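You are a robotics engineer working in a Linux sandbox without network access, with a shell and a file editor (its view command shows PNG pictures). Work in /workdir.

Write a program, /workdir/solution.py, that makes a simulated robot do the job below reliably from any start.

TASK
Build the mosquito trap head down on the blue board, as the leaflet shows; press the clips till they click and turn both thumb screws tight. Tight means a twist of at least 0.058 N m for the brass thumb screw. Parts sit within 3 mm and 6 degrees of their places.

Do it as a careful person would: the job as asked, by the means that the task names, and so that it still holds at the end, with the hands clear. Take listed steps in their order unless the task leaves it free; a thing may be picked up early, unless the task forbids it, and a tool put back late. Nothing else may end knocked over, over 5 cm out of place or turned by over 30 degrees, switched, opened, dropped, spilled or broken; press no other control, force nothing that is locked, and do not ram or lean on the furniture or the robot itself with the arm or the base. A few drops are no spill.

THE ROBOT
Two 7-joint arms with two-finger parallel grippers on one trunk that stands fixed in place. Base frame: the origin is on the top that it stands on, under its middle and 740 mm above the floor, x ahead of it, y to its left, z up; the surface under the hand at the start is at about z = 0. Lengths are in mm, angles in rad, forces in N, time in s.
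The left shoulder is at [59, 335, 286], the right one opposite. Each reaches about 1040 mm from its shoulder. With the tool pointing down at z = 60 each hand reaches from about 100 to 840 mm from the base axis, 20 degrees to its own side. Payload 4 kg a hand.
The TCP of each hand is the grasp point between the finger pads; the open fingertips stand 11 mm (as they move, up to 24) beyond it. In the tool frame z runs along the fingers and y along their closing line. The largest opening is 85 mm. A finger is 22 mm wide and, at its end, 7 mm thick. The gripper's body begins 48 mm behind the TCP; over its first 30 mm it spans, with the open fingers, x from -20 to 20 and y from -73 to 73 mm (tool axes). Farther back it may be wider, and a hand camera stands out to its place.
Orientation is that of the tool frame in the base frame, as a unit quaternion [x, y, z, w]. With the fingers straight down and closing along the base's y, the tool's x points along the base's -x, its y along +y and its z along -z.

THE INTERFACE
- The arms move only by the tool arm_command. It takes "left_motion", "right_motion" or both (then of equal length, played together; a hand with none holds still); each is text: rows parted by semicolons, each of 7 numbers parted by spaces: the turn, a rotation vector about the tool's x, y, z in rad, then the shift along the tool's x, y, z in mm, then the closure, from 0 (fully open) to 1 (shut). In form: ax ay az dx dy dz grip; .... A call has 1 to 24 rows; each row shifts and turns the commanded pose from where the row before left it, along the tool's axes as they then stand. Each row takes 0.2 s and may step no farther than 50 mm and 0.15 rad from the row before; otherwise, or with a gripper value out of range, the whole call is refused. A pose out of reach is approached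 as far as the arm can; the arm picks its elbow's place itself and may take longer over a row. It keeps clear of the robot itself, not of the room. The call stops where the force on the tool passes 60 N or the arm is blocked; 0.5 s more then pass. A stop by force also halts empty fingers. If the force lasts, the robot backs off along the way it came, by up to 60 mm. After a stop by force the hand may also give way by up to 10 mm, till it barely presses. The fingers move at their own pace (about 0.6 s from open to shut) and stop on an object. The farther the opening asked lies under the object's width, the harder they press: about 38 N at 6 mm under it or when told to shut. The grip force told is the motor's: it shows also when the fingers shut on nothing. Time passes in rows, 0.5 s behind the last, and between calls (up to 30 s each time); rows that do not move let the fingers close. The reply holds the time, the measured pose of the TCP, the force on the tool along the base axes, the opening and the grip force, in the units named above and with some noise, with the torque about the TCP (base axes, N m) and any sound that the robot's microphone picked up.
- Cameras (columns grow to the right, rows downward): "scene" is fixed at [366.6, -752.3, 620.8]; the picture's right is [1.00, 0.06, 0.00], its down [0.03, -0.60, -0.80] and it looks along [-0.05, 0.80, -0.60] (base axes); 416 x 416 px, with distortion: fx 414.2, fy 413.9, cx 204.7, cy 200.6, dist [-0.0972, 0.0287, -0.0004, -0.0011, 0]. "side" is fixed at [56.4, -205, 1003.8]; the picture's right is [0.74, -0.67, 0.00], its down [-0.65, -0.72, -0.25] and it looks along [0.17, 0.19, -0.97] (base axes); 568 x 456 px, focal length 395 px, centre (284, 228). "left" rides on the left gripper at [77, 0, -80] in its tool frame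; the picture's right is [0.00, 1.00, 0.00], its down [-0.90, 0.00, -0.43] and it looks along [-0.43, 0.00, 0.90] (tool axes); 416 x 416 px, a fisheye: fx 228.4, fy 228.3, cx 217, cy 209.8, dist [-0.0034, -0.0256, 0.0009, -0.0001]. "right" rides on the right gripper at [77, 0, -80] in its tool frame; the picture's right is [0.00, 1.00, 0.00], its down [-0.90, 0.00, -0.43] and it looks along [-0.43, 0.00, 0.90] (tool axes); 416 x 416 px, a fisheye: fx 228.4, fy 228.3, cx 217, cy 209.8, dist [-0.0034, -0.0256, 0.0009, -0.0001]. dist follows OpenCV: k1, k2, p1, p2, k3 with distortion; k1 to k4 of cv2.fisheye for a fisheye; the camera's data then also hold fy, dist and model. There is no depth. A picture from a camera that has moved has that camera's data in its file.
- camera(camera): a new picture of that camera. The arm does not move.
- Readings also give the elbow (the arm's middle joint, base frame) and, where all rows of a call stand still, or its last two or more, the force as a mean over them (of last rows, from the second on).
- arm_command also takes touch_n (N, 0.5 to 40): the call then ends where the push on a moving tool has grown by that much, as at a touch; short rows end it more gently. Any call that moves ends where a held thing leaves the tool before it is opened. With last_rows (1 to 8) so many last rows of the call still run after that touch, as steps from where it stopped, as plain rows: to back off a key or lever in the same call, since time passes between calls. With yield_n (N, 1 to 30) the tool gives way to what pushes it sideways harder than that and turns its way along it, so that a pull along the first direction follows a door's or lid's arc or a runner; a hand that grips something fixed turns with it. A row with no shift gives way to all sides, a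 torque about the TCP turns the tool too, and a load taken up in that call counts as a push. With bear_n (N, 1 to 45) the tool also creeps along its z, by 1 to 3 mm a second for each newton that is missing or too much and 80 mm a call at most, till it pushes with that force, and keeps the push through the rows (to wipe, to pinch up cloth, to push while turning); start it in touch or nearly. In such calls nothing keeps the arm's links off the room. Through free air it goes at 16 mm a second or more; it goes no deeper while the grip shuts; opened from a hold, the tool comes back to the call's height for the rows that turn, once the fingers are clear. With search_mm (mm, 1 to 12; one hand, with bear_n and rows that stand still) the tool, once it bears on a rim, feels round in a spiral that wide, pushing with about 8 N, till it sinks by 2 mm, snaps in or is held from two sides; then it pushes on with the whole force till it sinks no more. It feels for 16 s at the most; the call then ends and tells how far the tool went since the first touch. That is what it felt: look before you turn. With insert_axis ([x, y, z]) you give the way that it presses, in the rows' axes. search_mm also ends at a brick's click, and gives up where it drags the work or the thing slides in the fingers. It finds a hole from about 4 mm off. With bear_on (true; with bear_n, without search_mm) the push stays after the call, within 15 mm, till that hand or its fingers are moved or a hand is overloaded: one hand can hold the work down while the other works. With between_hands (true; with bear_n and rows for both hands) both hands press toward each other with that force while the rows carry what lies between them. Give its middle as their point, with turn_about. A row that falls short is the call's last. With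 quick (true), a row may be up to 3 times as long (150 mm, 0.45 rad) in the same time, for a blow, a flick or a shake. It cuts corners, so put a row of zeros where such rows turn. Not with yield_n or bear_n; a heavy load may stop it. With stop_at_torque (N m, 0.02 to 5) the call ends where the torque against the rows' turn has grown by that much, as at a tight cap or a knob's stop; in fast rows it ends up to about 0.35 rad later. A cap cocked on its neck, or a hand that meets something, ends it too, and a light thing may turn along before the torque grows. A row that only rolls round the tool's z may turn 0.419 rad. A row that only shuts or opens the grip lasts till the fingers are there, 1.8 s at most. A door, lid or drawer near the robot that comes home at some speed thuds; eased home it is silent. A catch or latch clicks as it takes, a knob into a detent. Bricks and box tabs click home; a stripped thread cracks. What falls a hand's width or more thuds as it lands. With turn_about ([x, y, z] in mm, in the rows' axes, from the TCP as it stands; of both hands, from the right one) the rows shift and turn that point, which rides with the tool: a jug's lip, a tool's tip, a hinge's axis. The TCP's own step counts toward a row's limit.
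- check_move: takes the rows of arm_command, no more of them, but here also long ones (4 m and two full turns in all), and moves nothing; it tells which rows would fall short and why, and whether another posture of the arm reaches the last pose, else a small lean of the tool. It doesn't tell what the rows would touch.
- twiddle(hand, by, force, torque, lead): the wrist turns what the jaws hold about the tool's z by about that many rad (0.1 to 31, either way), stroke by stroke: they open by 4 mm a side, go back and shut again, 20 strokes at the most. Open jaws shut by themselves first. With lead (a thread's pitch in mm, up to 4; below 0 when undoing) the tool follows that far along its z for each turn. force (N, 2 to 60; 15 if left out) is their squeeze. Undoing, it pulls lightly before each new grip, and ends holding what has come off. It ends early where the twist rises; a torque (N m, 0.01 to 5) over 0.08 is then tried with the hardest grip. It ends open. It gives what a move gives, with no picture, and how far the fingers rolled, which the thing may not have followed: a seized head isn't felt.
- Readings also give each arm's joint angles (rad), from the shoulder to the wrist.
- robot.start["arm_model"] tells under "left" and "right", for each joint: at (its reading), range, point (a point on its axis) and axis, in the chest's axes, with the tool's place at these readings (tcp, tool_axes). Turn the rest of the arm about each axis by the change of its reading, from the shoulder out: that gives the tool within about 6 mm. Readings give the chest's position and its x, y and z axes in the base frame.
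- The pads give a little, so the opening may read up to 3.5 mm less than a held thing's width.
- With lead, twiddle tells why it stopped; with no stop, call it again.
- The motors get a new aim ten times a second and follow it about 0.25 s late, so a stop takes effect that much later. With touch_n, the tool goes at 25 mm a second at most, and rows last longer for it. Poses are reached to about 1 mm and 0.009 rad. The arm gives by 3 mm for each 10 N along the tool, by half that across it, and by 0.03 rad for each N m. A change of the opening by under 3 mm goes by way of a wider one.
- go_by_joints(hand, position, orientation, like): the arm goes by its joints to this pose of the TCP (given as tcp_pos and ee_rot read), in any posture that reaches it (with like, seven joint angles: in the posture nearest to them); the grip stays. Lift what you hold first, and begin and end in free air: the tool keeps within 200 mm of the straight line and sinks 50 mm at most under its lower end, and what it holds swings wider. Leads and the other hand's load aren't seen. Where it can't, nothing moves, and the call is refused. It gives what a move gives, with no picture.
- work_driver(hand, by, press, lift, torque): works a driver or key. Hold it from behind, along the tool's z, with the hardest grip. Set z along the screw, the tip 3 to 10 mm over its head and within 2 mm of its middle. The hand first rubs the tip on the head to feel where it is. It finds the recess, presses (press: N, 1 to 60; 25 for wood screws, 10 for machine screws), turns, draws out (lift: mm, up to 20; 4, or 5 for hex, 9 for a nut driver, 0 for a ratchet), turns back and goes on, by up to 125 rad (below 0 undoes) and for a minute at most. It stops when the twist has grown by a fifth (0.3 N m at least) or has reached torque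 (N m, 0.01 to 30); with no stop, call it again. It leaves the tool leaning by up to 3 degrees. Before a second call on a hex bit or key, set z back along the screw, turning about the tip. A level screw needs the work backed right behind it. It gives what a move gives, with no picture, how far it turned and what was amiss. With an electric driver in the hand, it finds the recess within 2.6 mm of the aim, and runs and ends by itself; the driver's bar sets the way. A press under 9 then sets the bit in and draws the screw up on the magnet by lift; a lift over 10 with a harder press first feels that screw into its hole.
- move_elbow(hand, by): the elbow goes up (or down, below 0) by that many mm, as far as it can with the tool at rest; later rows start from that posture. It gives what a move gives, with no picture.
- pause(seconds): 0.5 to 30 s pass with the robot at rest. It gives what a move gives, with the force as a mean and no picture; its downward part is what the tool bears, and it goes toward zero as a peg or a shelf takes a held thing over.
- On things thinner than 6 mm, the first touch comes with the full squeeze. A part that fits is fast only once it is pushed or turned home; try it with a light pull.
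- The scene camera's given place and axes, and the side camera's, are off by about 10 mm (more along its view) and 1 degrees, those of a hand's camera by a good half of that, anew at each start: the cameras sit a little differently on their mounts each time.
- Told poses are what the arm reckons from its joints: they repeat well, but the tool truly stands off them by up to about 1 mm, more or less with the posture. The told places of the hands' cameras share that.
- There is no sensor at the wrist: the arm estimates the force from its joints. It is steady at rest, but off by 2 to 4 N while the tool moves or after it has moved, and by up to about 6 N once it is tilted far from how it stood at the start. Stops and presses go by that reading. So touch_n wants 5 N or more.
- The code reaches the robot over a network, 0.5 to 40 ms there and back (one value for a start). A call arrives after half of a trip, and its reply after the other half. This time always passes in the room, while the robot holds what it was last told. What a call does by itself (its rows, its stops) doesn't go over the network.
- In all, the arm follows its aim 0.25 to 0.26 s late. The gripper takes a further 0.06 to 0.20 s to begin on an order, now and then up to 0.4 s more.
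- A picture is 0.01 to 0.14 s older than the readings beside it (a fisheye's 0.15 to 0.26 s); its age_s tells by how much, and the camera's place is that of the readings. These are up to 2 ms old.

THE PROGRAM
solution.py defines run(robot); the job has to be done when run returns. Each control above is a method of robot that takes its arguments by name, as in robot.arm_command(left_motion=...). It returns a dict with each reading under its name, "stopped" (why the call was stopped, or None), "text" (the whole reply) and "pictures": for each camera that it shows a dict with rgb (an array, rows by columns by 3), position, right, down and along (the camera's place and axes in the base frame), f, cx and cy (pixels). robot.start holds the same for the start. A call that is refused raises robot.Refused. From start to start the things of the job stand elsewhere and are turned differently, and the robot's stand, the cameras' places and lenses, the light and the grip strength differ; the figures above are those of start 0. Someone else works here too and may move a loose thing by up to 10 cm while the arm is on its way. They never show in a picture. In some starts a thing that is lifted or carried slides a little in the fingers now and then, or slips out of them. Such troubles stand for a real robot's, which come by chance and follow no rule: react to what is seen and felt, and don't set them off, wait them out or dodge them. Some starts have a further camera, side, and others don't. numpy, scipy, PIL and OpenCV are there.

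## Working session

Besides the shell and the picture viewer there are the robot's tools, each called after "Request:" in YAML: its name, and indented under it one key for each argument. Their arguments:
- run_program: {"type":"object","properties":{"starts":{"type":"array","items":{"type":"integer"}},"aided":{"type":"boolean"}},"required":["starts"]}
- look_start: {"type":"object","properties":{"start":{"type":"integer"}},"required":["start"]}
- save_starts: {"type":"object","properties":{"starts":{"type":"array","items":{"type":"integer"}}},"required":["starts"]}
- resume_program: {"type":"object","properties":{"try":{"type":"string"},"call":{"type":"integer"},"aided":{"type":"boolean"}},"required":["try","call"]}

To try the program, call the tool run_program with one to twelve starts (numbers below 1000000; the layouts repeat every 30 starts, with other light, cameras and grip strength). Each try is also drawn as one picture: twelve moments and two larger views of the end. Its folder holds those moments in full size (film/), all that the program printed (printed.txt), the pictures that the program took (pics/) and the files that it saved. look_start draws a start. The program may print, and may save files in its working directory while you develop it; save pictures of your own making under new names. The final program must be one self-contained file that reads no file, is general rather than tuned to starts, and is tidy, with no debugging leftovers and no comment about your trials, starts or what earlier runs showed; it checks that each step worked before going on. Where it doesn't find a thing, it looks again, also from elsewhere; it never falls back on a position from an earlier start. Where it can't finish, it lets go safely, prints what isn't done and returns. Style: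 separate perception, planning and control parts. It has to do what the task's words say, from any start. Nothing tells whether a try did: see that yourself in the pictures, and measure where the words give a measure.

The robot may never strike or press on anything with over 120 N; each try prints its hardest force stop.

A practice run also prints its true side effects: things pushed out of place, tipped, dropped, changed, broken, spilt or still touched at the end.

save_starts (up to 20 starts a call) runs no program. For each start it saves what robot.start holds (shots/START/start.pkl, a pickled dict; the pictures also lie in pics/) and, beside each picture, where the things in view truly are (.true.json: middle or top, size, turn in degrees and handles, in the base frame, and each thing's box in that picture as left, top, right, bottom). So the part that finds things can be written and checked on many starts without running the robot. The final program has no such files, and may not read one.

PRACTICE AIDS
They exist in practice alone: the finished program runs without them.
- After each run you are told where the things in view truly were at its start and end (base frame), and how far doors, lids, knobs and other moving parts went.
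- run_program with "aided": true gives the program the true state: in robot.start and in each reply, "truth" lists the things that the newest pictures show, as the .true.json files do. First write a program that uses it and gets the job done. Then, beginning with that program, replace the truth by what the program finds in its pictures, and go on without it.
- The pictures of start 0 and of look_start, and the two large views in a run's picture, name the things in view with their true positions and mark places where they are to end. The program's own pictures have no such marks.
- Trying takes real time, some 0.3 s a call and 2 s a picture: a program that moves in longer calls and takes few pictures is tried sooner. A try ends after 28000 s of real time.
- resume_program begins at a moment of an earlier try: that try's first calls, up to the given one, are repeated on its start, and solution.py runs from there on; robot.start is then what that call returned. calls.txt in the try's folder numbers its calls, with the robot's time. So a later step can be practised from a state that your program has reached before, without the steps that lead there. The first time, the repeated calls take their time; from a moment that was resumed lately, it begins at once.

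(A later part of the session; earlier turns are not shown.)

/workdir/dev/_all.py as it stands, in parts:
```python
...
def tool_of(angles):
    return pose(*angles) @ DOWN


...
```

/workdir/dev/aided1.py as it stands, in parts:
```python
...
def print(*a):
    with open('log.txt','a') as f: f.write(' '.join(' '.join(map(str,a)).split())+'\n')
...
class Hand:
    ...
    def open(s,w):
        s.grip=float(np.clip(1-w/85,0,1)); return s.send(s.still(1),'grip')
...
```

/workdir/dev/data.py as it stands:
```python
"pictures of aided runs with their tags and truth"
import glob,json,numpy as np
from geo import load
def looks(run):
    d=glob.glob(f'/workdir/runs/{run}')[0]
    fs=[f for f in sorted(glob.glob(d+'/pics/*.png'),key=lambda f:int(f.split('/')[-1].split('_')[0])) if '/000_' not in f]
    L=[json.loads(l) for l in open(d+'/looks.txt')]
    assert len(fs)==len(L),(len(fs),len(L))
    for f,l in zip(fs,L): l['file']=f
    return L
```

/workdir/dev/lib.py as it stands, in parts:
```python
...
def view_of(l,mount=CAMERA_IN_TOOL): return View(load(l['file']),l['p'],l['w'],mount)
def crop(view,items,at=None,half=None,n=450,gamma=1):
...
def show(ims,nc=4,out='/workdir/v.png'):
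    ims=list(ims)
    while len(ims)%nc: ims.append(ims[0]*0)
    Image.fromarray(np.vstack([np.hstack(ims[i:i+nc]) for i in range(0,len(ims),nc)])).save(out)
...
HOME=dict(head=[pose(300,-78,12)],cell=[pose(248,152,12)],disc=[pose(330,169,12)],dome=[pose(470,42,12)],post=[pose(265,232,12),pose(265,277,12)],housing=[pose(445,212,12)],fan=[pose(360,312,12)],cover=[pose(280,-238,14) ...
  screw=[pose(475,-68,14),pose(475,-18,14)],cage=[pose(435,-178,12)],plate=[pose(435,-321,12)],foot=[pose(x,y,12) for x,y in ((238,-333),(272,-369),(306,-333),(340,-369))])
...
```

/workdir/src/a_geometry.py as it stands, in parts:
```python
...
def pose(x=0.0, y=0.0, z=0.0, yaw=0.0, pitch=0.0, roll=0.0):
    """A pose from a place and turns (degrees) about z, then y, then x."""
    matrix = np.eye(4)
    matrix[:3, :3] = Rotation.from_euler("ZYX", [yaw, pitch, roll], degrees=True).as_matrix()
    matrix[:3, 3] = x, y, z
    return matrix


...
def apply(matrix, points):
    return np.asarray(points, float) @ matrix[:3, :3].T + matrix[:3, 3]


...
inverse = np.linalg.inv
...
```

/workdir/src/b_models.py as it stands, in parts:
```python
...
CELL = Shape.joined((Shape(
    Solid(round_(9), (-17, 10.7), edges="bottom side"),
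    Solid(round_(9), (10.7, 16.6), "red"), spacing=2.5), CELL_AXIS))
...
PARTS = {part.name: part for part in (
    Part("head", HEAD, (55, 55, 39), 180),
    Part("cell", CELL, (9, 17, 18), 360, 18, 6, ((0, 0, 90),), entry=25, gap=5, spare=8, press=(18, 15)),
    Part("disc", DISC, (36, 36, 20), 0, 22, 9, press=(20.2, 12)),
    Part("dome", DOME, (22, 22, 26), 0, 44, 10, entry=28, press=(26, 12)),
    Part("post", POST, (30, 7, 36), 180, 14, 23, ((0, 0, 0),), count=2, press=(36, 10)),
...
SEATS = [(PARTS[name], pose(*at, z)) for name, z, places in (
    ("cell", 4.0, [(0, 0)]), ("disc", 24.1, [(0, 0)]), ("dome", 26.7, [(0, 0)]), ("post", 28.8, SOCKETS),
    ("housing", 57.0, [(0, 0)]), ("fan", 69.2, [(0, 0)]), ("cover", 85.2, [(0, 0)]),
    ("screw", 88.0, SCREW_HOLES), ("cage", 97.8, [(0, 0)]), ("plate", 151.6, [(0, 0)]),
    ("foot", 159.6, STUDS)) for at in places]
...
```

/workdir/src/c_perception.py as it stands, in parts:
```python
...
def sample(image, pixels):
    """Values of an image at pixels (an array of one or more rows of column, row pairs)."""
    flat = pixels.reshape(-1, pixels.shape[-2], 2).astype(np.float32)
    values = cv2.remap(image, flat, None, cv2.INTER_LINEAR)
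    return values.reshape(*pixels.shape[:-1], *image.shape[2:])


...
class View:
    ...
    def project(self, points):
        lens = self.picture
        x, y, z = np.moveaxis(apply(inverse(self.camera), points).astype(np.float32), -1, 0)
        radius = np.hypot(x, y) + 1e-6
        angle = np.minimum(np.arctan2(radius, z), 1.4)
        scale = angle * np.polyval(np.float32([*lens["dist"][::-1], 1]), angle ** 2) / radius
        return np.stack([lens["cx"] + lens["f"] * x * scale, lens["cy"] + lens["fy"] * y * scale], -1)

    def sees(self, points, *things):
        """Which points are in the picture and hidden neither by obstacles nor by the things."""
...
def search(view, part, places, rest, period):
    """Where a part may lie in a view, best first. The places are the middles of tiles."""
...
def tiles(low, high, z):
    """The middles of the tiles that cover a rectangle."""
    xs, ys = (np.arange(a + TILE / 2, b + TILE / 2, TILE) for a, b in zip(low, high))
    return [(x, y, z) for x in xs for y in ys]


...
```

```bash
cd /workdir; cat dev/lib.py dev/last.py; grep -n -B12 -A3 -m1 "met something" runs/026_start2/log.txt | cut -c1-170
```

```text
import glob,os,json
_src=''.join(open(f).read() for f in sorted(glob.glob('/workdir/src/[a-z]_*.py')))
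open('/workdir/dev/_all.py','w').write(_src)
from _all import *
from data import looks
from geo import load
from PIL import Image
np.set_printoptions(precision=2,suppress=True,linewidth=200)
def view_of(l,mount=CAMERA_IN_TOOL): return View(load(l['file']),l['p'],l['w'],mount)
def crop(view,items,at=None,half=None,n=450,gamma=1):
    "zoomed picture with the model's visible edge points; items: (shape,pose)"
    E=[view.edges(s,T) for s,T in items]; uv=np.vstack([e[1] for e in E])
    c=(uv.min(0)+uv.max(0))/2 if at is None else np.array(at,float); half=half or (uv.max(0)-uv.min(0)).max()/2+8
    K=n/2/half; M=np.array([[K,0,n/2-K*c[0]],[0,K,n/2-K*c[1]]])
    im=cv2.warpAffine((255*(view.picture['rgb']/255.)**gamma).astype(np.uint8),M,(n,n),flags=cv2.INTER_CUBIC)
    for k,e in enumerate(E):
        for u in e[1]: cv2.circle(im,tuple(np.round(M@[*u,1]).astype(int).tolist()),1,[(255,0,0),(0,255,0),(255,255,0)][k%3],-1)
    return im
def show(ims,nc=4,out='/workdir/v.png'):
    ims=list(ims)
    while len(ims)%nc: ims.append(ims[0]*0)
    Image.fromarray(np.vstack([np.hstack(ims[i:i+nc]) for i in range(0,len(ims),nc)])).save(out)
SH=dict(head=HEAD,cell=CELL,disc=DISC,dome=DOME,post=POST,housing=HOUSING,fan=FAN,cover=COVER,screw=SCREW,cage=CAGE,plate=PLATE,foot=FOOT)
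HOME=dict(head=[pose(300,-78,12)],cell=[pose(248,152,12)],disc=[pose(330,169,12)],dome=[pose(470,42,12)],post=[pose(265,232,12),pose(265,277,12)],housing=[pose(445,212,12)],fan=[pose(360,312,12)],cover=[pose(280,-238,14)],
  screw=[pose(475,-68,14),pose(475,-18,14)],cage=[pose(435,-178,12)],plate=[pose(435,-321,12)],foot=[pose(x,y,12) for x,y in ((238,-333),(272,-369),(306,-333),(340,-369))])
def home_of(l):
    n=l['tag'].split()[-1]; return n,min(HOME[n],key=lambda T:np.linalg.norm(T[:2,3]-l['p'][:2]))
"montage of the hand pictures of a run: last.py [run] [first] [count]"
import sys,glob,numpy as np,cv2
from PIL import Image
d=sorted(glob.glob('/workdir/runs/'+(sys.argv[1] if len(sys.argv)>1 else '')+'*'))[-1]
fs=[f for f in sorted(glob.glob(d+'/pics/*.png'),key=lambda f:int(f.split('/')[-1].split('_')[0])) if '/000_' not in f]
if len(sys.argv)>2:
    if ',' in sys.argv[2]: fs=[f for f in fs if int(f.split('/')[-1].split('_')[0]) in eval(sys.argv[2])]
    else: fs=fs[int(sys.argv[2]):][:int(sys.argv[3]) if len(sys.argv)>3 else 99]
ims=[]
for f in fs:
    a=np.array(Image.open(f).convert('RGB'))[90:370,72:352].copy(); cv2.putText(a,f.split('/')[-1][:-4],(2,12),0,.45,(255,255,0),1); ims.append(a)
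nc=5
while len(ims)%nc: ims.append(ims[0]*0)
Image.fromarray(np.vstack([np.hstack(ims[i:i+nc]) for i in range(0,len(ims),nc)])).save('/workdir/v.png')
465-FIT confirm trap (298.4 -79.6 11.5 y0.5 t0.6) d [-0.4 -0.3 -0.5] s0.74 p0.93 n323 q0.74
466-== install foot cpu 44
467-#385 595.8 r approach (299.5 -78.7 253.2 | -0 -0 0) e [ 0.4 0.3 -0.2] F [-1.3 -1.9 1.7] w 32.0 el -378
468-#386 598.9 r travel (280.5 -306.9 87.0 | 0 15 0) e [-0.8 0.3 0.7] F [ 0.2 -1.4 -1.1] w 32.0 el -574
469-#387 LOOK approach
470-FIT approach foot (287.5 -300.5 12.2 y-0.0 t0.1) d [9.5 6.7 0.1] s0.76 p1.00 n39 q0.76
471-#388 601.0 r take_turn move_elbow (281.4 -307.1 86.9 | 0 15 0) e [ 0.4 -0. 0.3] F [ 0.2 -0.8 0. ] w 32.0 el -465
472-#390 602.3 r travel (289.8 -300.6 86.6 | 0 10 0) e [ 0.1 -0.1 0.4] F [-1.8 -1.2 0.2] w 32.0 el -453
473-#391 LOOK approach
474-FIT approach foot (287.4 -300.2 12.1 y0.0 t0.2) d [-0. 0.3 -0. ] s0.79 p1.00 n38 q0.79
475-#392 603.4 r pick (289.3 -300.5 73.9 | 0 10 0) e [-0.3 -0.3 -0.2] F [ 0.1 -1.1 1.4] w 32.0 el -450
476-#393 605.4 r pick (289.7 -300.0 48.8 | 0 10 0) e [0.1 0.2 7.7] F [ 0.7 -0.6 2.3] w 32.0 el -445 ['stopped in row 7 (righ']
477:!! install the fingers met something on the way down
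478-#394 606.2 r let_go (289.7 -300.0 48.8 | 0 10 0) e [0. 0. 0.] F [ 0.2 -0.5 0.9] w 42.2 el -445
479-#395 607.4 r let_go (289.1 -299.7 88.6 | 0 10 0) e [-0.6 0.3 -0.2] F [-0.2 -1.4 0.3] w 42.2 el -454
480-== install foot cpu 45
```

```bash
cd /workdir/dev; cat data.py | head -30; head -c 600 ../runs/026_start5/looks.txt; ls ../runs/026_start5/pics | head -30
```

```text
"pictures of aided runs with their tags and truth"
import glob,json,numpy as np
from geo import load
def looks(run):
    d=glob.glob(f'/workdir/runs/{run}')[0]
    fs=[f for f in sorted(glob.glob(d+'/pics/*.png'),key=lambda f:int(f.split('/')[-1].split('_')[0])) if '/000_' not in f]
    L=[json.loads(l) for l in open(d+'/looks.txt')]
    assert len(fs)==len(L),(len(fs),len(L))
    for f,l in zip(fs,L): l['file']=f
    return L
{"tag": "calibrate", "call": 5, "cam": "left", "p": [416.3, 221.4, 220.1], "w": 30.8, "mount": [[2.0056410217107335e-16, -0.903260415801544, -0.42909278862038913, 77.0], [1.0, 2.220446049250313e-16, 0.0, 0.0], [9.527773872539427e-17, -0.42909278862038913, 0.903260415801544, -80.0], [0.0, 0.0, 0.0, 1.0]], "truth": null}
{"tag": "calibrate", "call": 7, "cam": "left", "p": [416.3, 221.4, 220.1], "w": 57.7, "mount": [[2.0056410217107335e-16, -0.903260415801544, -0.42909278862038913, 77.0], [1.0, 2.220446049250313e-16, 0.0, 0.0], [9.527773872539427e-17, -0.42909278862038913, 0.903260415801544, -80.000_left.json
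000_left.png
000_right.json
000_right.png
000_scene.json
000_scene.png
000_side.json
000_side.png
005_left.json
005_left.png
008_left.json
008_left.png
010_left.json
010_left.png
011_left.json
011_left.png
017_right.json
017_right.png
019_right.json
019_right.png
021_right.json
021_right.png
022_right.json
022_right.png
027_left.json
027_left.png
032_left.json
032_left.png
036_left.json
036_left.png
```

```bash
cd /workdir/dev; cat > c1.py <<'E'
from lib import *
ims=[]
for s in (5,1,9):
    L=looks(f'02[56]_start{s}')
    Ls=[l for l in L if l['tag'] in('approach','pick','measure_load','look_at_trap')][1:5]
    for l in Ls:
        v=view_of(l,np.array(l['mount']))
        T=pose(248,152,12) if l['p'][1]>0 else pose(300,-78,16) if l['tag']=='look_at_trap' else pose(l['p'][0],l['p'][1]+2.2,l['p'][2]-32.5)
        c=v.project(apply(T,[[0,0,9]]))[0]
        ims.append(crop(v,[(CELL,T)],at=c,half=42,n=340,gamma=0.55))
show(ims,4)
E
python c1.py
```

```text
(no output)
```

View /workdir/v.png

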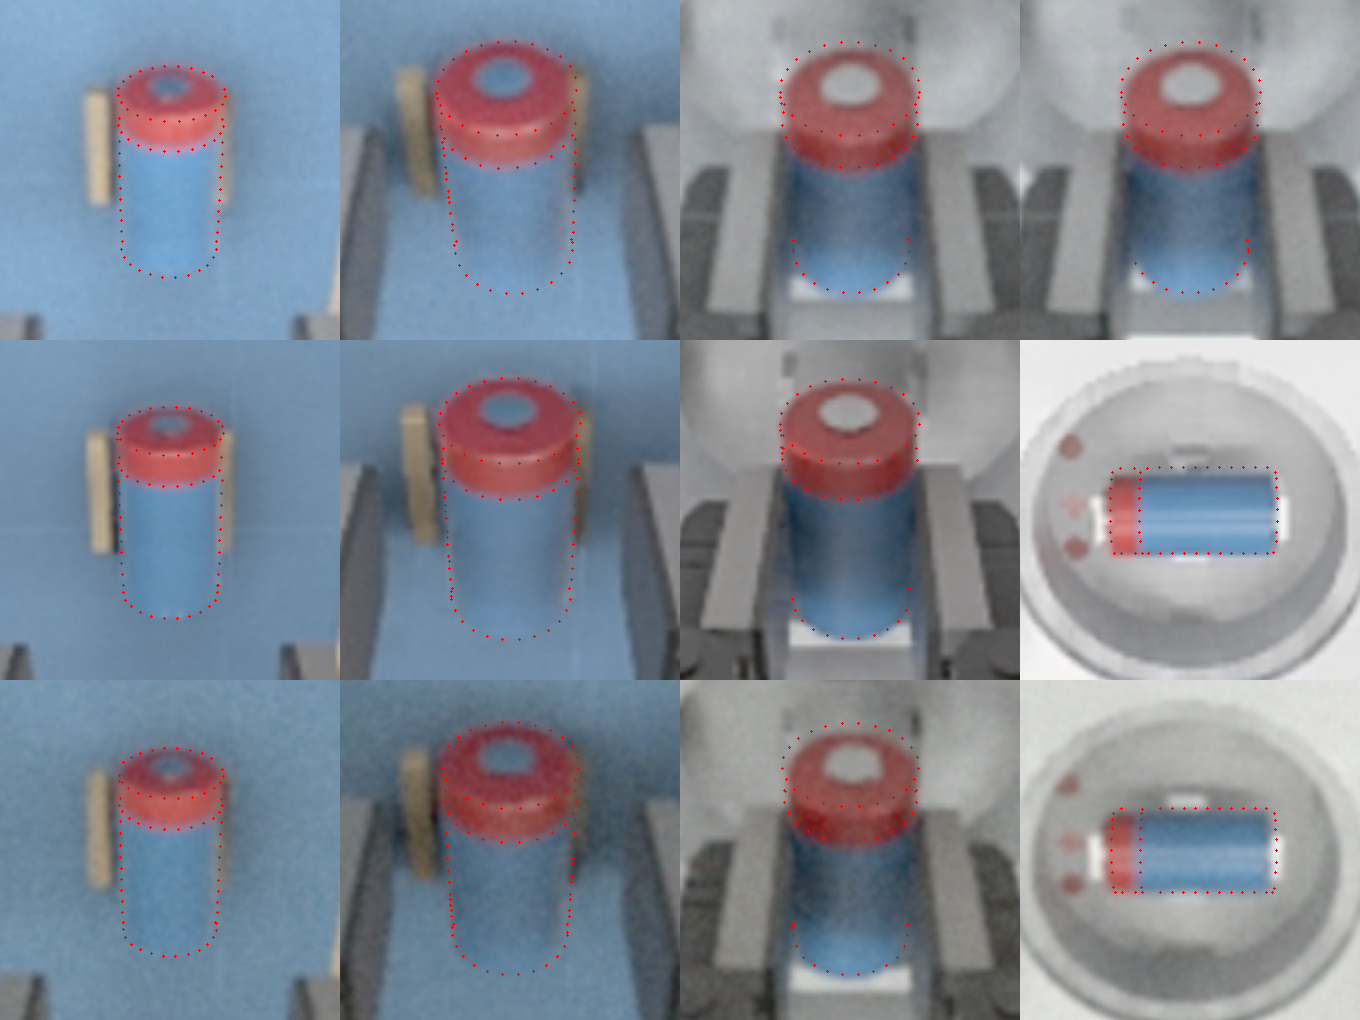

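```bash
cd /workdir/dev; cat > b1.py <<'E'
import re,glob,sys,numpy as np
from lib import *
rx=re.compile(r'#\d+ \S+ ([lr]) (\w+) (?:\w+ )?\((\S+) (\S+) (\S+) \| (\S+) (\S+) (\S+)\).* w (\S+) el')
E={}
for d in sorted(sum((glob.glob(f'/workdir/runs/{r}_start*') for r in sys.argv[1:]),[])):
    cur=None;k=-1;grip=None;last=None;fits={}
    for l in open(d+'/log.txt'):
        if l.startswith('== install'): cur=l.split()[2]; grip=None; fits={}; done=False; n=0
        m=re.match(r'FIT (\w+) (\w+) \((\S+) (\S+) (\S+) y(\S+)',l)
        if m: fits.setdefault((m[1],'trap' if m[2] in('trap','head') else 'part'),np.array([float(m[i]) for i in (3,4,5)]))
        m=rx.match(l)
        if not m: continue
        T=tool_of([float(m[i]) for i in range(3,9)])
        if m[2]=='pick':
            n+=1
            if n==3: grip=T
        if m[2]=='set_down' and grip is not None and not done:
            n+=1
            if n==6:
                done=True
                home=min(HOME[cur],key=lambda H:np.linalg.norm(H[:2,3]-fits['pick','part'][:2]))
                if np.linalg.norm(home[:2,3]-fits['pick','part'][:2])>3: continue
                P=T@inverse(grip)@home
                seat=min((pose(300,-78,12)@s for p,s in SEATS if p.name==cur),key=lambda S:np.linalg.norm(S[:2,3]-P[:2,3]))
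                E.setdefault(cur,[]).append([*(P-seat)[:3,3],*(fits['pick','part']-home[:3,3]),*(fits.get(('measure_load','trap'),np.zeros(3))-[300,-78,12])[:2]])
print('part: place error xyz | pick fit error xyz | trap fit xy   (mean / std)')
for k,v in E.items(): v=np.array(v); print('%-8s'%k,len(v),v.mean(0).round(1),v.std(0).round(1))
print(np.array(E['cell']).round(1))
E
python b1.py 025 026
```

```text
part: place error xyz | pick fit error xyz | trap fit xy   (mean / std)
cell     14 [-0.4 -0.5  8.   0.2  0.5 -0.3  0.   0.4] [0.6 0.4 2.1 0.2 0.3 0.2 0.2 0.2]
dome     12 [ 0.6 -0.7  1.8  0.1  0.   0.1  0.5 -0.5] [0.3 0.4 0.7 0.2 0.3 0.4 0.3 0.4]
post     24 [ 0.7 -0.2  1.8 -0.  -0.   0.5  0.5 -0.4] [0.7 0.7 0.5 0.4 0.2 0.3 0.4 0.4]
housing  12 [ 0.2 -0.3  3.6  0.4  0.  -0.3  0.7  0.2] [0.8 0.7 1.9 0.3 0.2 0.4 0.5 0.8]
fan      10 [ 0.4 -0.3  3.2  0.7  0.1 -0.5  0.4 -0.2] [0.7 0.5 0.9 0.3 0.2 0.3 0.7 0.3]
cover    12 [ 0.4 -0.3  3.4  0.4 -0.2 -0.4  0.3 -0.6] [0.9 0.8 0.3 0.6 0.4 0.2 0.8 0.7]
screw    24 [ 0.4 -0.2  5.   0.7 -0.3 -0.   0.3 -0.6] [0.6 0.7 0.2 0.5 0.3 0.2 0.8 0.7]
cage     11 [ 0.  -0.6  2.5  0.1 -0.2  0.2  0.2 -0.6] [1.  1.  0.4 0.5 0.3 0.3 0.9 0.8]
plate    12 [ 0.1 -0.3  3.3  0.  -0.2 -0.5 -0.2 -0.5] [0.9 0.7 0.4 0.4 0.3 0.2 1.2 0.7]
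foot     44 [ 0.4 -0.2  4.1 -0.  -0.2 -0.2  0.2 -0.6] [1.  0.9 0.7 0.4 0.2 0.2 0.8 0.7]
disc     11 [ 0.1  0.1  3.3  0.3 -0.  -0.3  0.5 -0.6] [0.5 0.5 0.4 0.3 0.2 0.4 0.3 0.3]
[[-0.9  0.2  7.3  0.1  0.3 -0.3 -0.2  0.4]
 [-0.1  0.1  7.   0.3  0.6 -0.1  0.3  0.6]
 [ 0.3  0.   6.8 -0.2 -0.1  0.  -0.3  0.5]
 [-0.8 -0.1  6.9  0.3  0.5 -0.2  0.1  0.6]
 [-1.  -0.8  6.7  0.3  0.8 -0.3  0.2  0.6]
 [ 0.2 -0.5  6.6  0.2  0.5 -0.1  0.1  0.8]
 [-0.  -0.6  6.8  0.4  0.8  0.   0.2  0.4]
 [-0.2 -0.7 12.   0.4  0.6 -0.6  0.   0.6]
 [ 0.1 -0.4  7.  -0.2  0.5 -0.4  0.   0.7]
 [-1.9 -1.1 12.   0.5  1.  -0.8  0.   0.5]
 [-0.8 -0.8 12.2  0.   0.1 -0.2 -0.1  0. ]
 [ 0.7 -0.2  6.7  0.   0.   0.1 -0.1  0. ]
 [-0.4 -1.   6.5  0.4  1.1 -0.2  0.5  0.1]
 [-0.2 -0.7  7.5  0.5  0.8 -0.5 -0.3  0.5]]
```

```bash
cd /workdir/dev; ls ../runs/016_start0 ../runs/016_start0/pics | head -80 | tr '\n' ' '; cat ../runs/016_start0/printed.txt | cut -c1-200 | head -30; python last.py 016
```

```text
../runs/016_start0: calls.txt film film.png log.txt pics printed.txt solution.py  ../runs/016_start0/pics: 267_right.json 267_right.png 269_right.json 269_right.png 274_right.json 274_right.png 279_right.json 279_right.png 283_right.json 283_right.png 284_right.json 284_right.png 294_right.json 294_right.png 295_right.json 295_right.png 304_right.json 304_right.png 305_right.json 305_right.png 309_right.json 309_right.png 313_right.json 313_right.png 317_right.json 317_right.png 318_right.json 318_right.png 329_right.json 329_right.png 330_right.json 330_right.png 333_right.json 333_right.png 337_right.json 337_right.png 349_right.json 349_right.png 350_right.json 350_right.png 361_right.json 361_right.png 362_right.json 362_right.png 365_right.json 365_right.png 370_right.json 370_right.png 374_right.json 374_right.png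 375_right.json 375_right.png 385_right.json 385_right.png 386_right.json 386_right.png 
```

View /workdir/v.png

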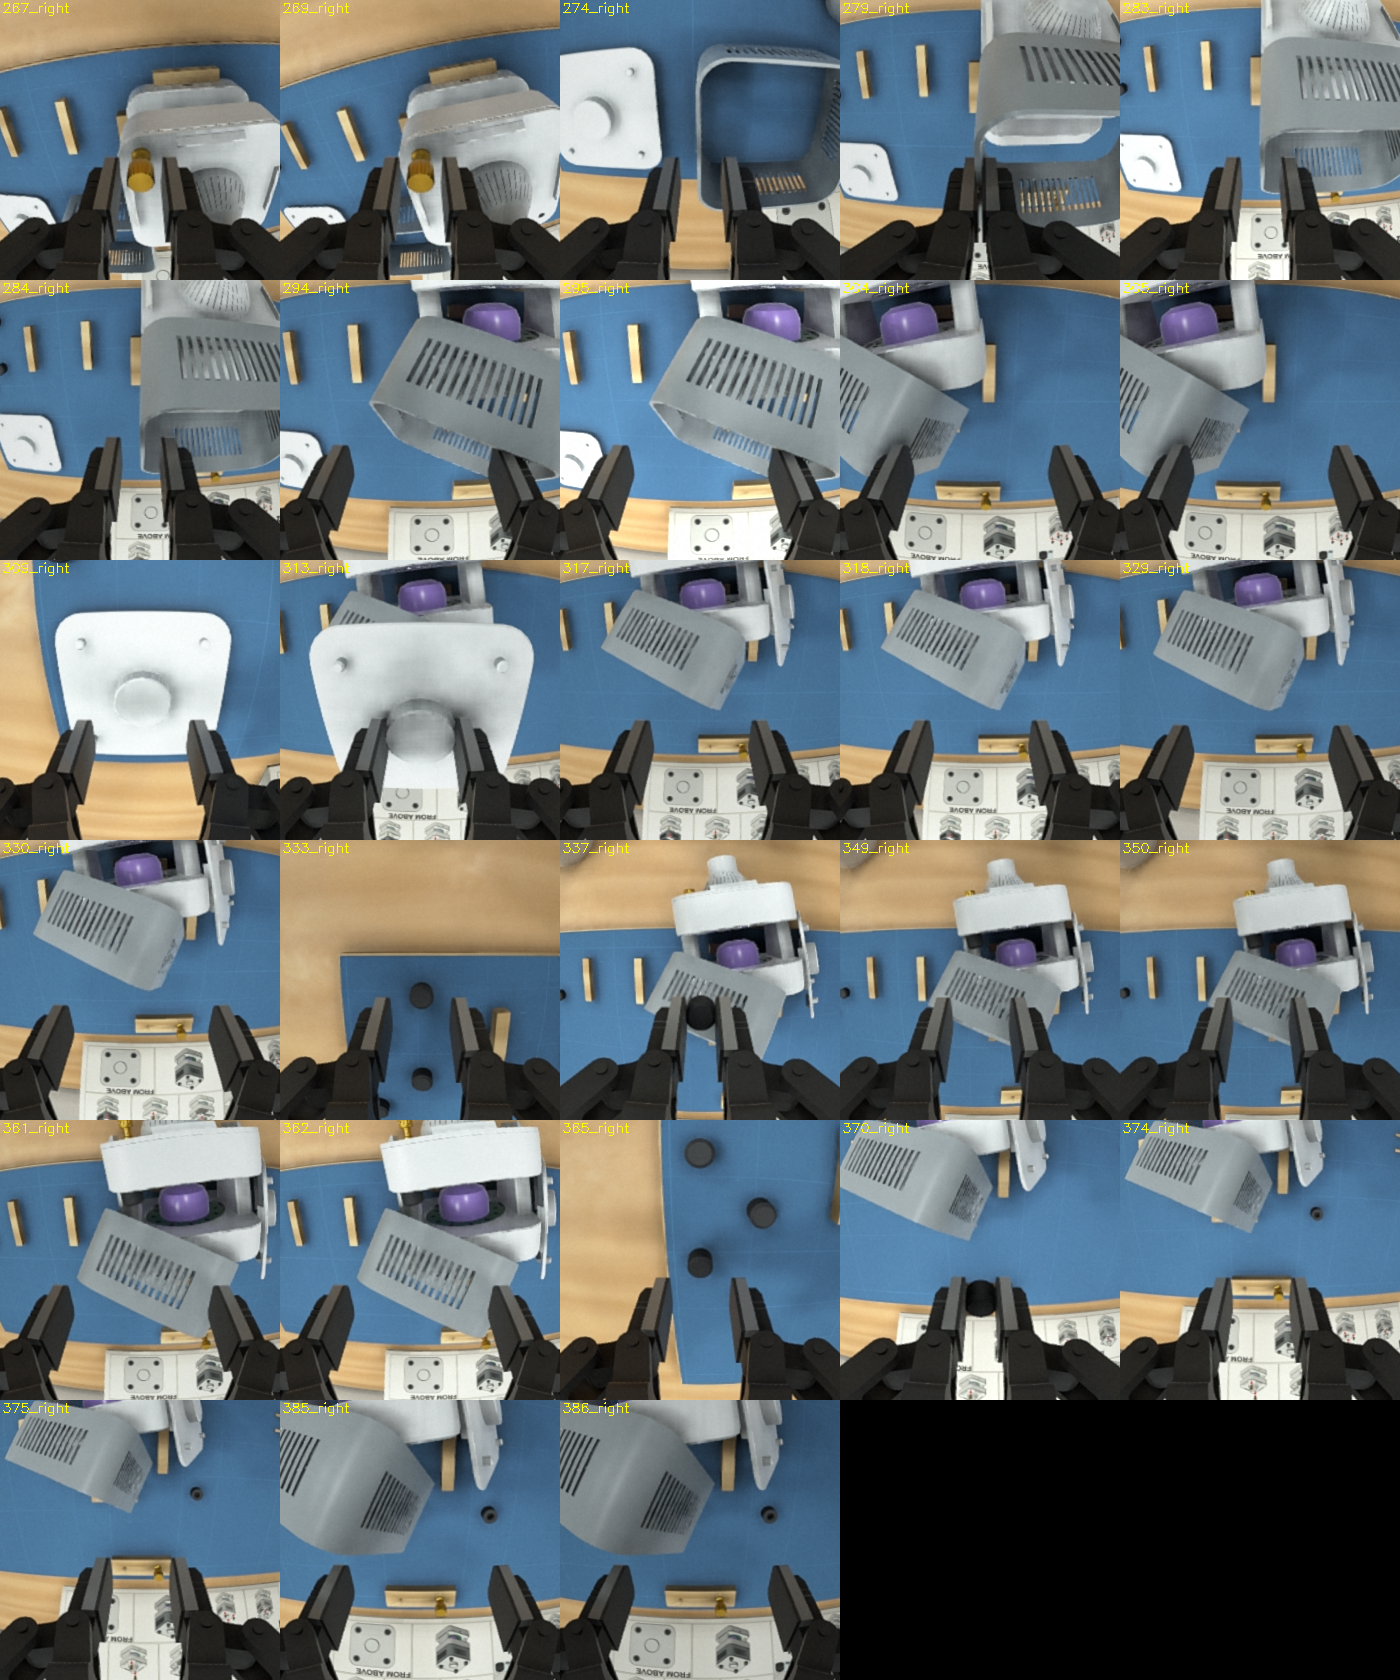

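```bash
cd /workdir/dev; cat > m1.py <<'E'
from lib import *
import re
for s in (4,8,13):
    L=looks(f'026_start{s}'); l=[l for l in L if l['tag']=='survey'][1]; v=view_of(l,np.array(l['mount']))
    line=[x for x in open(f'../runs/026_start{s}/log.txt') if x.startswith('-- survey')][0]
    b=np.array(eval(re.search(r'\[\[\[.*?\]\]',line)[0][1:])); print(b.tolist(),re.findall(r'(?:foot|screw)\(.*?\)',line))
    T=[t for t in tiles(*b,12) if np.abs(t[:2]-v.tool[:2,3]).max()<260]
    print([(f.pose[:2,3].round().tolist(),round(f.quality,2)) for f in search(v,PARTS['foot'],T,np.eye(4),0)])
W=[]
for s in range(2,14):
    if s==5: continue
    L=looks(f'026_start{s}')
    l=[l for l in L if l['tag']=='approach' and l['p'][1]<-290 and l['p'][0]<350][0]; v=view_of(l,np.array(l['mount']))
    g=np.array([(x,y,20.) for x in range(240,322,2) for y in range(-300,-268,1)])
    c=sample(v.colours,v.project(g)); m=(c[:,1]>0.35)&v.sees(g)
    print(s,np.percentile(c[m],[5,50,95],axis=0).T.round(2).tolist(),g[m].min(0),g[m].max(0))
import glob
for s in range(2,14):
    e={'l':[],'r':[]}
    for x in open(f'../runs/026_start{s}/log.txt'):
        m=re.match(r'#\d+ \S+ ([lr]) .* el (-?\d+)',x)
        if m: e[m[1]].append(int(m[2]))
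    print(s,max(e['l']),min(e['l']),max(e['r']),min(e['r']),end=' | ')
E
python m1.py; cat p1.py
```

```text
[[226.0, -380.0], [498.0, 372.0]] ['foot(340.4 -369.6 11.8 y0.0 t0.0)', 'foot(306.7 -333.1 12.2 y0.0 t0.0)', 'foot(238.8 -332.7 12.1 y0.0 t0.0)', 'screw(475.7 -70.5 14.2 y0.0 t0.0)', 'screw(468.6 -6.6 14.0 y0.0 t0.0)']
[([340.0, -370.0], np.float64(0.84)), ([307.0, -333.0], np.float64(0.83)), ([239.0, -333.0], np.float64(0.83)), ([239.0, -333.0], np.float64(0.83)), ([307.0, -333.0], np.float64(0.81)), ([473.0, -95.0], np.float64(0.34)), ([465.0, -96.0], np.float64(0.28)), ([485.0, -224.0], np.float64(0.28)), ([401.0, -124.0], np.float64(0.25)), ([464.0, -224.0], np.float64(0.24)), ([405.0, -221.0], np.float64(0.18)), ([339.0, -144.0], np.float64(0.15)), ([491.0, -188.0], np.float64(0.12)), ([324.0, -140.0], np.float64(0.1))]
[[226.0, -372.0], [514.0, 388.0]] ['foot(307.0 -332.5 11.9 y0.1 t0.0)', 'foot(340.7 -368.8 11.9 y0.0 t0.0)', 'foot(239.3 -332.0 12.1 y0.1 t0.0)', 'screw(468.0 -7.0 14.5 y0.1 t0.0)', 'screw(475.8 -69.5 14.3 y0.0 t0.0)']
[([307.0, -333.0], np.float64(0.77)), ([341.0, -369.0], np.float64(0.75)), ([239.0, -332.0], np.float64(0.73)), ([242.0, -328.0], np.float64(0.37)), ([473.0, -96.0], np.float64(0.3)), ([364.0, -116.0], np.float64(0.3)), ([467.0, -97.0], np.float64(0.29)), ([402.0, -127.0], np.float64(0.23)), ([481.0, -225.0], np.float64(0.23)), ([406.0, -223.0], np.float64(0.2)), ([478.0, -225.0], np.float64(0.2)), ([465.0, -225.0], np.float64(0.2)), ([465.0, -225.0], np.float64(0.2)), ([402.0, -130.0], np.float64(0.18)), ([490.0, -178.0], np.float64(0.07)), ([465.0, -134.0], np.float64(0.03))]
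[[218.0, -380.0], [506.0, 380.0]] ['foot(240.0 -333.2 11.8 y0.0 t0.0)', 'foot(341.5 -369.8 11.9 y0.0 t0.0)', 'foot(307.6 -333.7 11.8 y0.0 t0.0)', 'screw(475.4 -69.9 14.5 y0.0 t0.0)', 'screw(475.5 -21.2 14.8 y0.0 t0.0)']
[([240.0, -333.0], np.float64(0.86)), ([341.0, -370.0], np.float64(0.84)), ([240.0, -333.0], np.float64(0.84)), ([308.0, -334.0], np.float64(0.81)), ([308.0, -334.0], np.float64(0.8)), ([308.0, -333.0], np.float64(0.8)), ([480.0, -96.0], np.float64(0.35)), ([414.0, -120.0], np.float64(0.29)), ([505.0, -223.0], np.float64(0.29)), ([399.0, -125.0], np.float64(0.26)), ([400.0, -216.0], np.float64(0.2)), ([411.0, -224.0], np.float64(0.18)), ([491.0, -186.0], np.float64(0.17)), ([324.0, -140.0], np.float64(0.11))]
2 [[-0.18, 0.43, 0.48], [0.4, 0.56, 0.58], [-0.65, -0.6, -0.32]] [ 248. -282.   20.] [ 268. -271.   20.]
3 [[-0.11, 0.44, 0.49], [0.46, 0.57, 0.6], [-0.66, -0.62, -0.39]] [ 248. -284.   20.] [ 270. -270.   20.]
4 [[-0.14, 0.37, 0.42], [0.38, 0.56, 0.59], [-0.66, -0.62, -0.31]] [ 248. -296.   20.] [ 266. -271.   20.]
6 [[-0.21, 0.44, 0.54], [0.4, 0.56, 0.58], [-0.65, -0.61, -0.31]] [ 248. -284.   20.] [ 276. -271.   20.]
7 [[-0.27, 0.45, 0.5], [0.4, 0.56, 0.58], [-0.64, -0.61, -0.26]] [ 246. -295.   20.] [ 268. -271.   20.]
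8 [[-0.04, 0.4, 0.46], [0.42, 0.56, 0.58], [-0.66, -0.6, -0.35]] [ 248. -283.   20.] [ 272. -271.   20.]
9 [[-0.31, 0.42, 0.52], [0.39, 0.56, 0.57], [-0.64, -0.59, -0.32]] [ 250. -283.   20.] [ 264. -270.   20.]
10 [[-0.33, 0.29, 0.46], [0.42, 0.53, 0.57], [-0.63, -0.52, -0.35]] [ 242. -292.   20.] [ 260. -271.   20.]
11 [[-0.27, 0.42, 0.46], [0.42, 0.56, 0.58], [-0.65, -0.62, -0.36]] [ 250. -283.   20.] [ 268. -270.   20.]
12 [[-0.18, 0.48, 0.51], [0.37, 0.56, 0.58], [-0.64, -0.59, -0.29]] [ 248. -283.   20.] [ 262. -271.   20.]
13 [[-0.08, 0.45, 0.49], [0.41, 0.56, 0.58], [-0.64, -0.61, -0.35]] [ 250. -284.   20.] [ 268. -271.   20.]
2 398 71 -258 -641 | 3 371 53 -252 -666 | 4 382 65 -242 -576 | 5 354 69 -264 -392 | 6 373 41 -282 -665 | 7 372 52 -251 -665 | 8 393 69 -239 -585 | 9 373 50 -278 -663 | 10 409 68 -284 -602 | 11 376 54 -262 -671 | 12 375 62 -266 -669 | 13 428 66 -264 -667 | from lib import *
import time
pl=Planner({1:np.array([59,335,286.]),-1:np.array([59,-335,286.])},np.array([[197,-388],[503,388.]]))
loose=[Thing(PARTS[n],T) for n in HOME for T in HOME[n]]; trap=loose.pop(0)
for part,seat in SEATS:
    th=min([t for t in loose if t.part is part],key=lambda t:t.middle[0]+t.middle[1]/10); loose.remove(th); t=time.time()
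    G=pl.grasps(th,seat,trap,loose); g=G[0]; pick=th.pose@g.tool; place=trap.pose@g.seat@g.tool
    R=pl.route(pose(z=20)@pick,pose(z=part.entry)@place,np.vstack([gripper_probes(part.width),apply(inverse(g.tool),part.shape.hull)]),loose+[trap])
    print(f'{part.name:8s}',g.side,angles_of(pick).round(),angles_of(place).round(),len(G),round(time.time()-t,1),'clr',round(pl.clearance(pick,part.width+16,loose+[trap]),1),round(pl.clearance(place,part.width+part.spare,[trap]),1),[int(r[2,3]) for r in R])
    trap=Thing(trap.part,trap.pose,Shape.joined((trap.shape,np.eye(4)),(part.shape,seat)))
```

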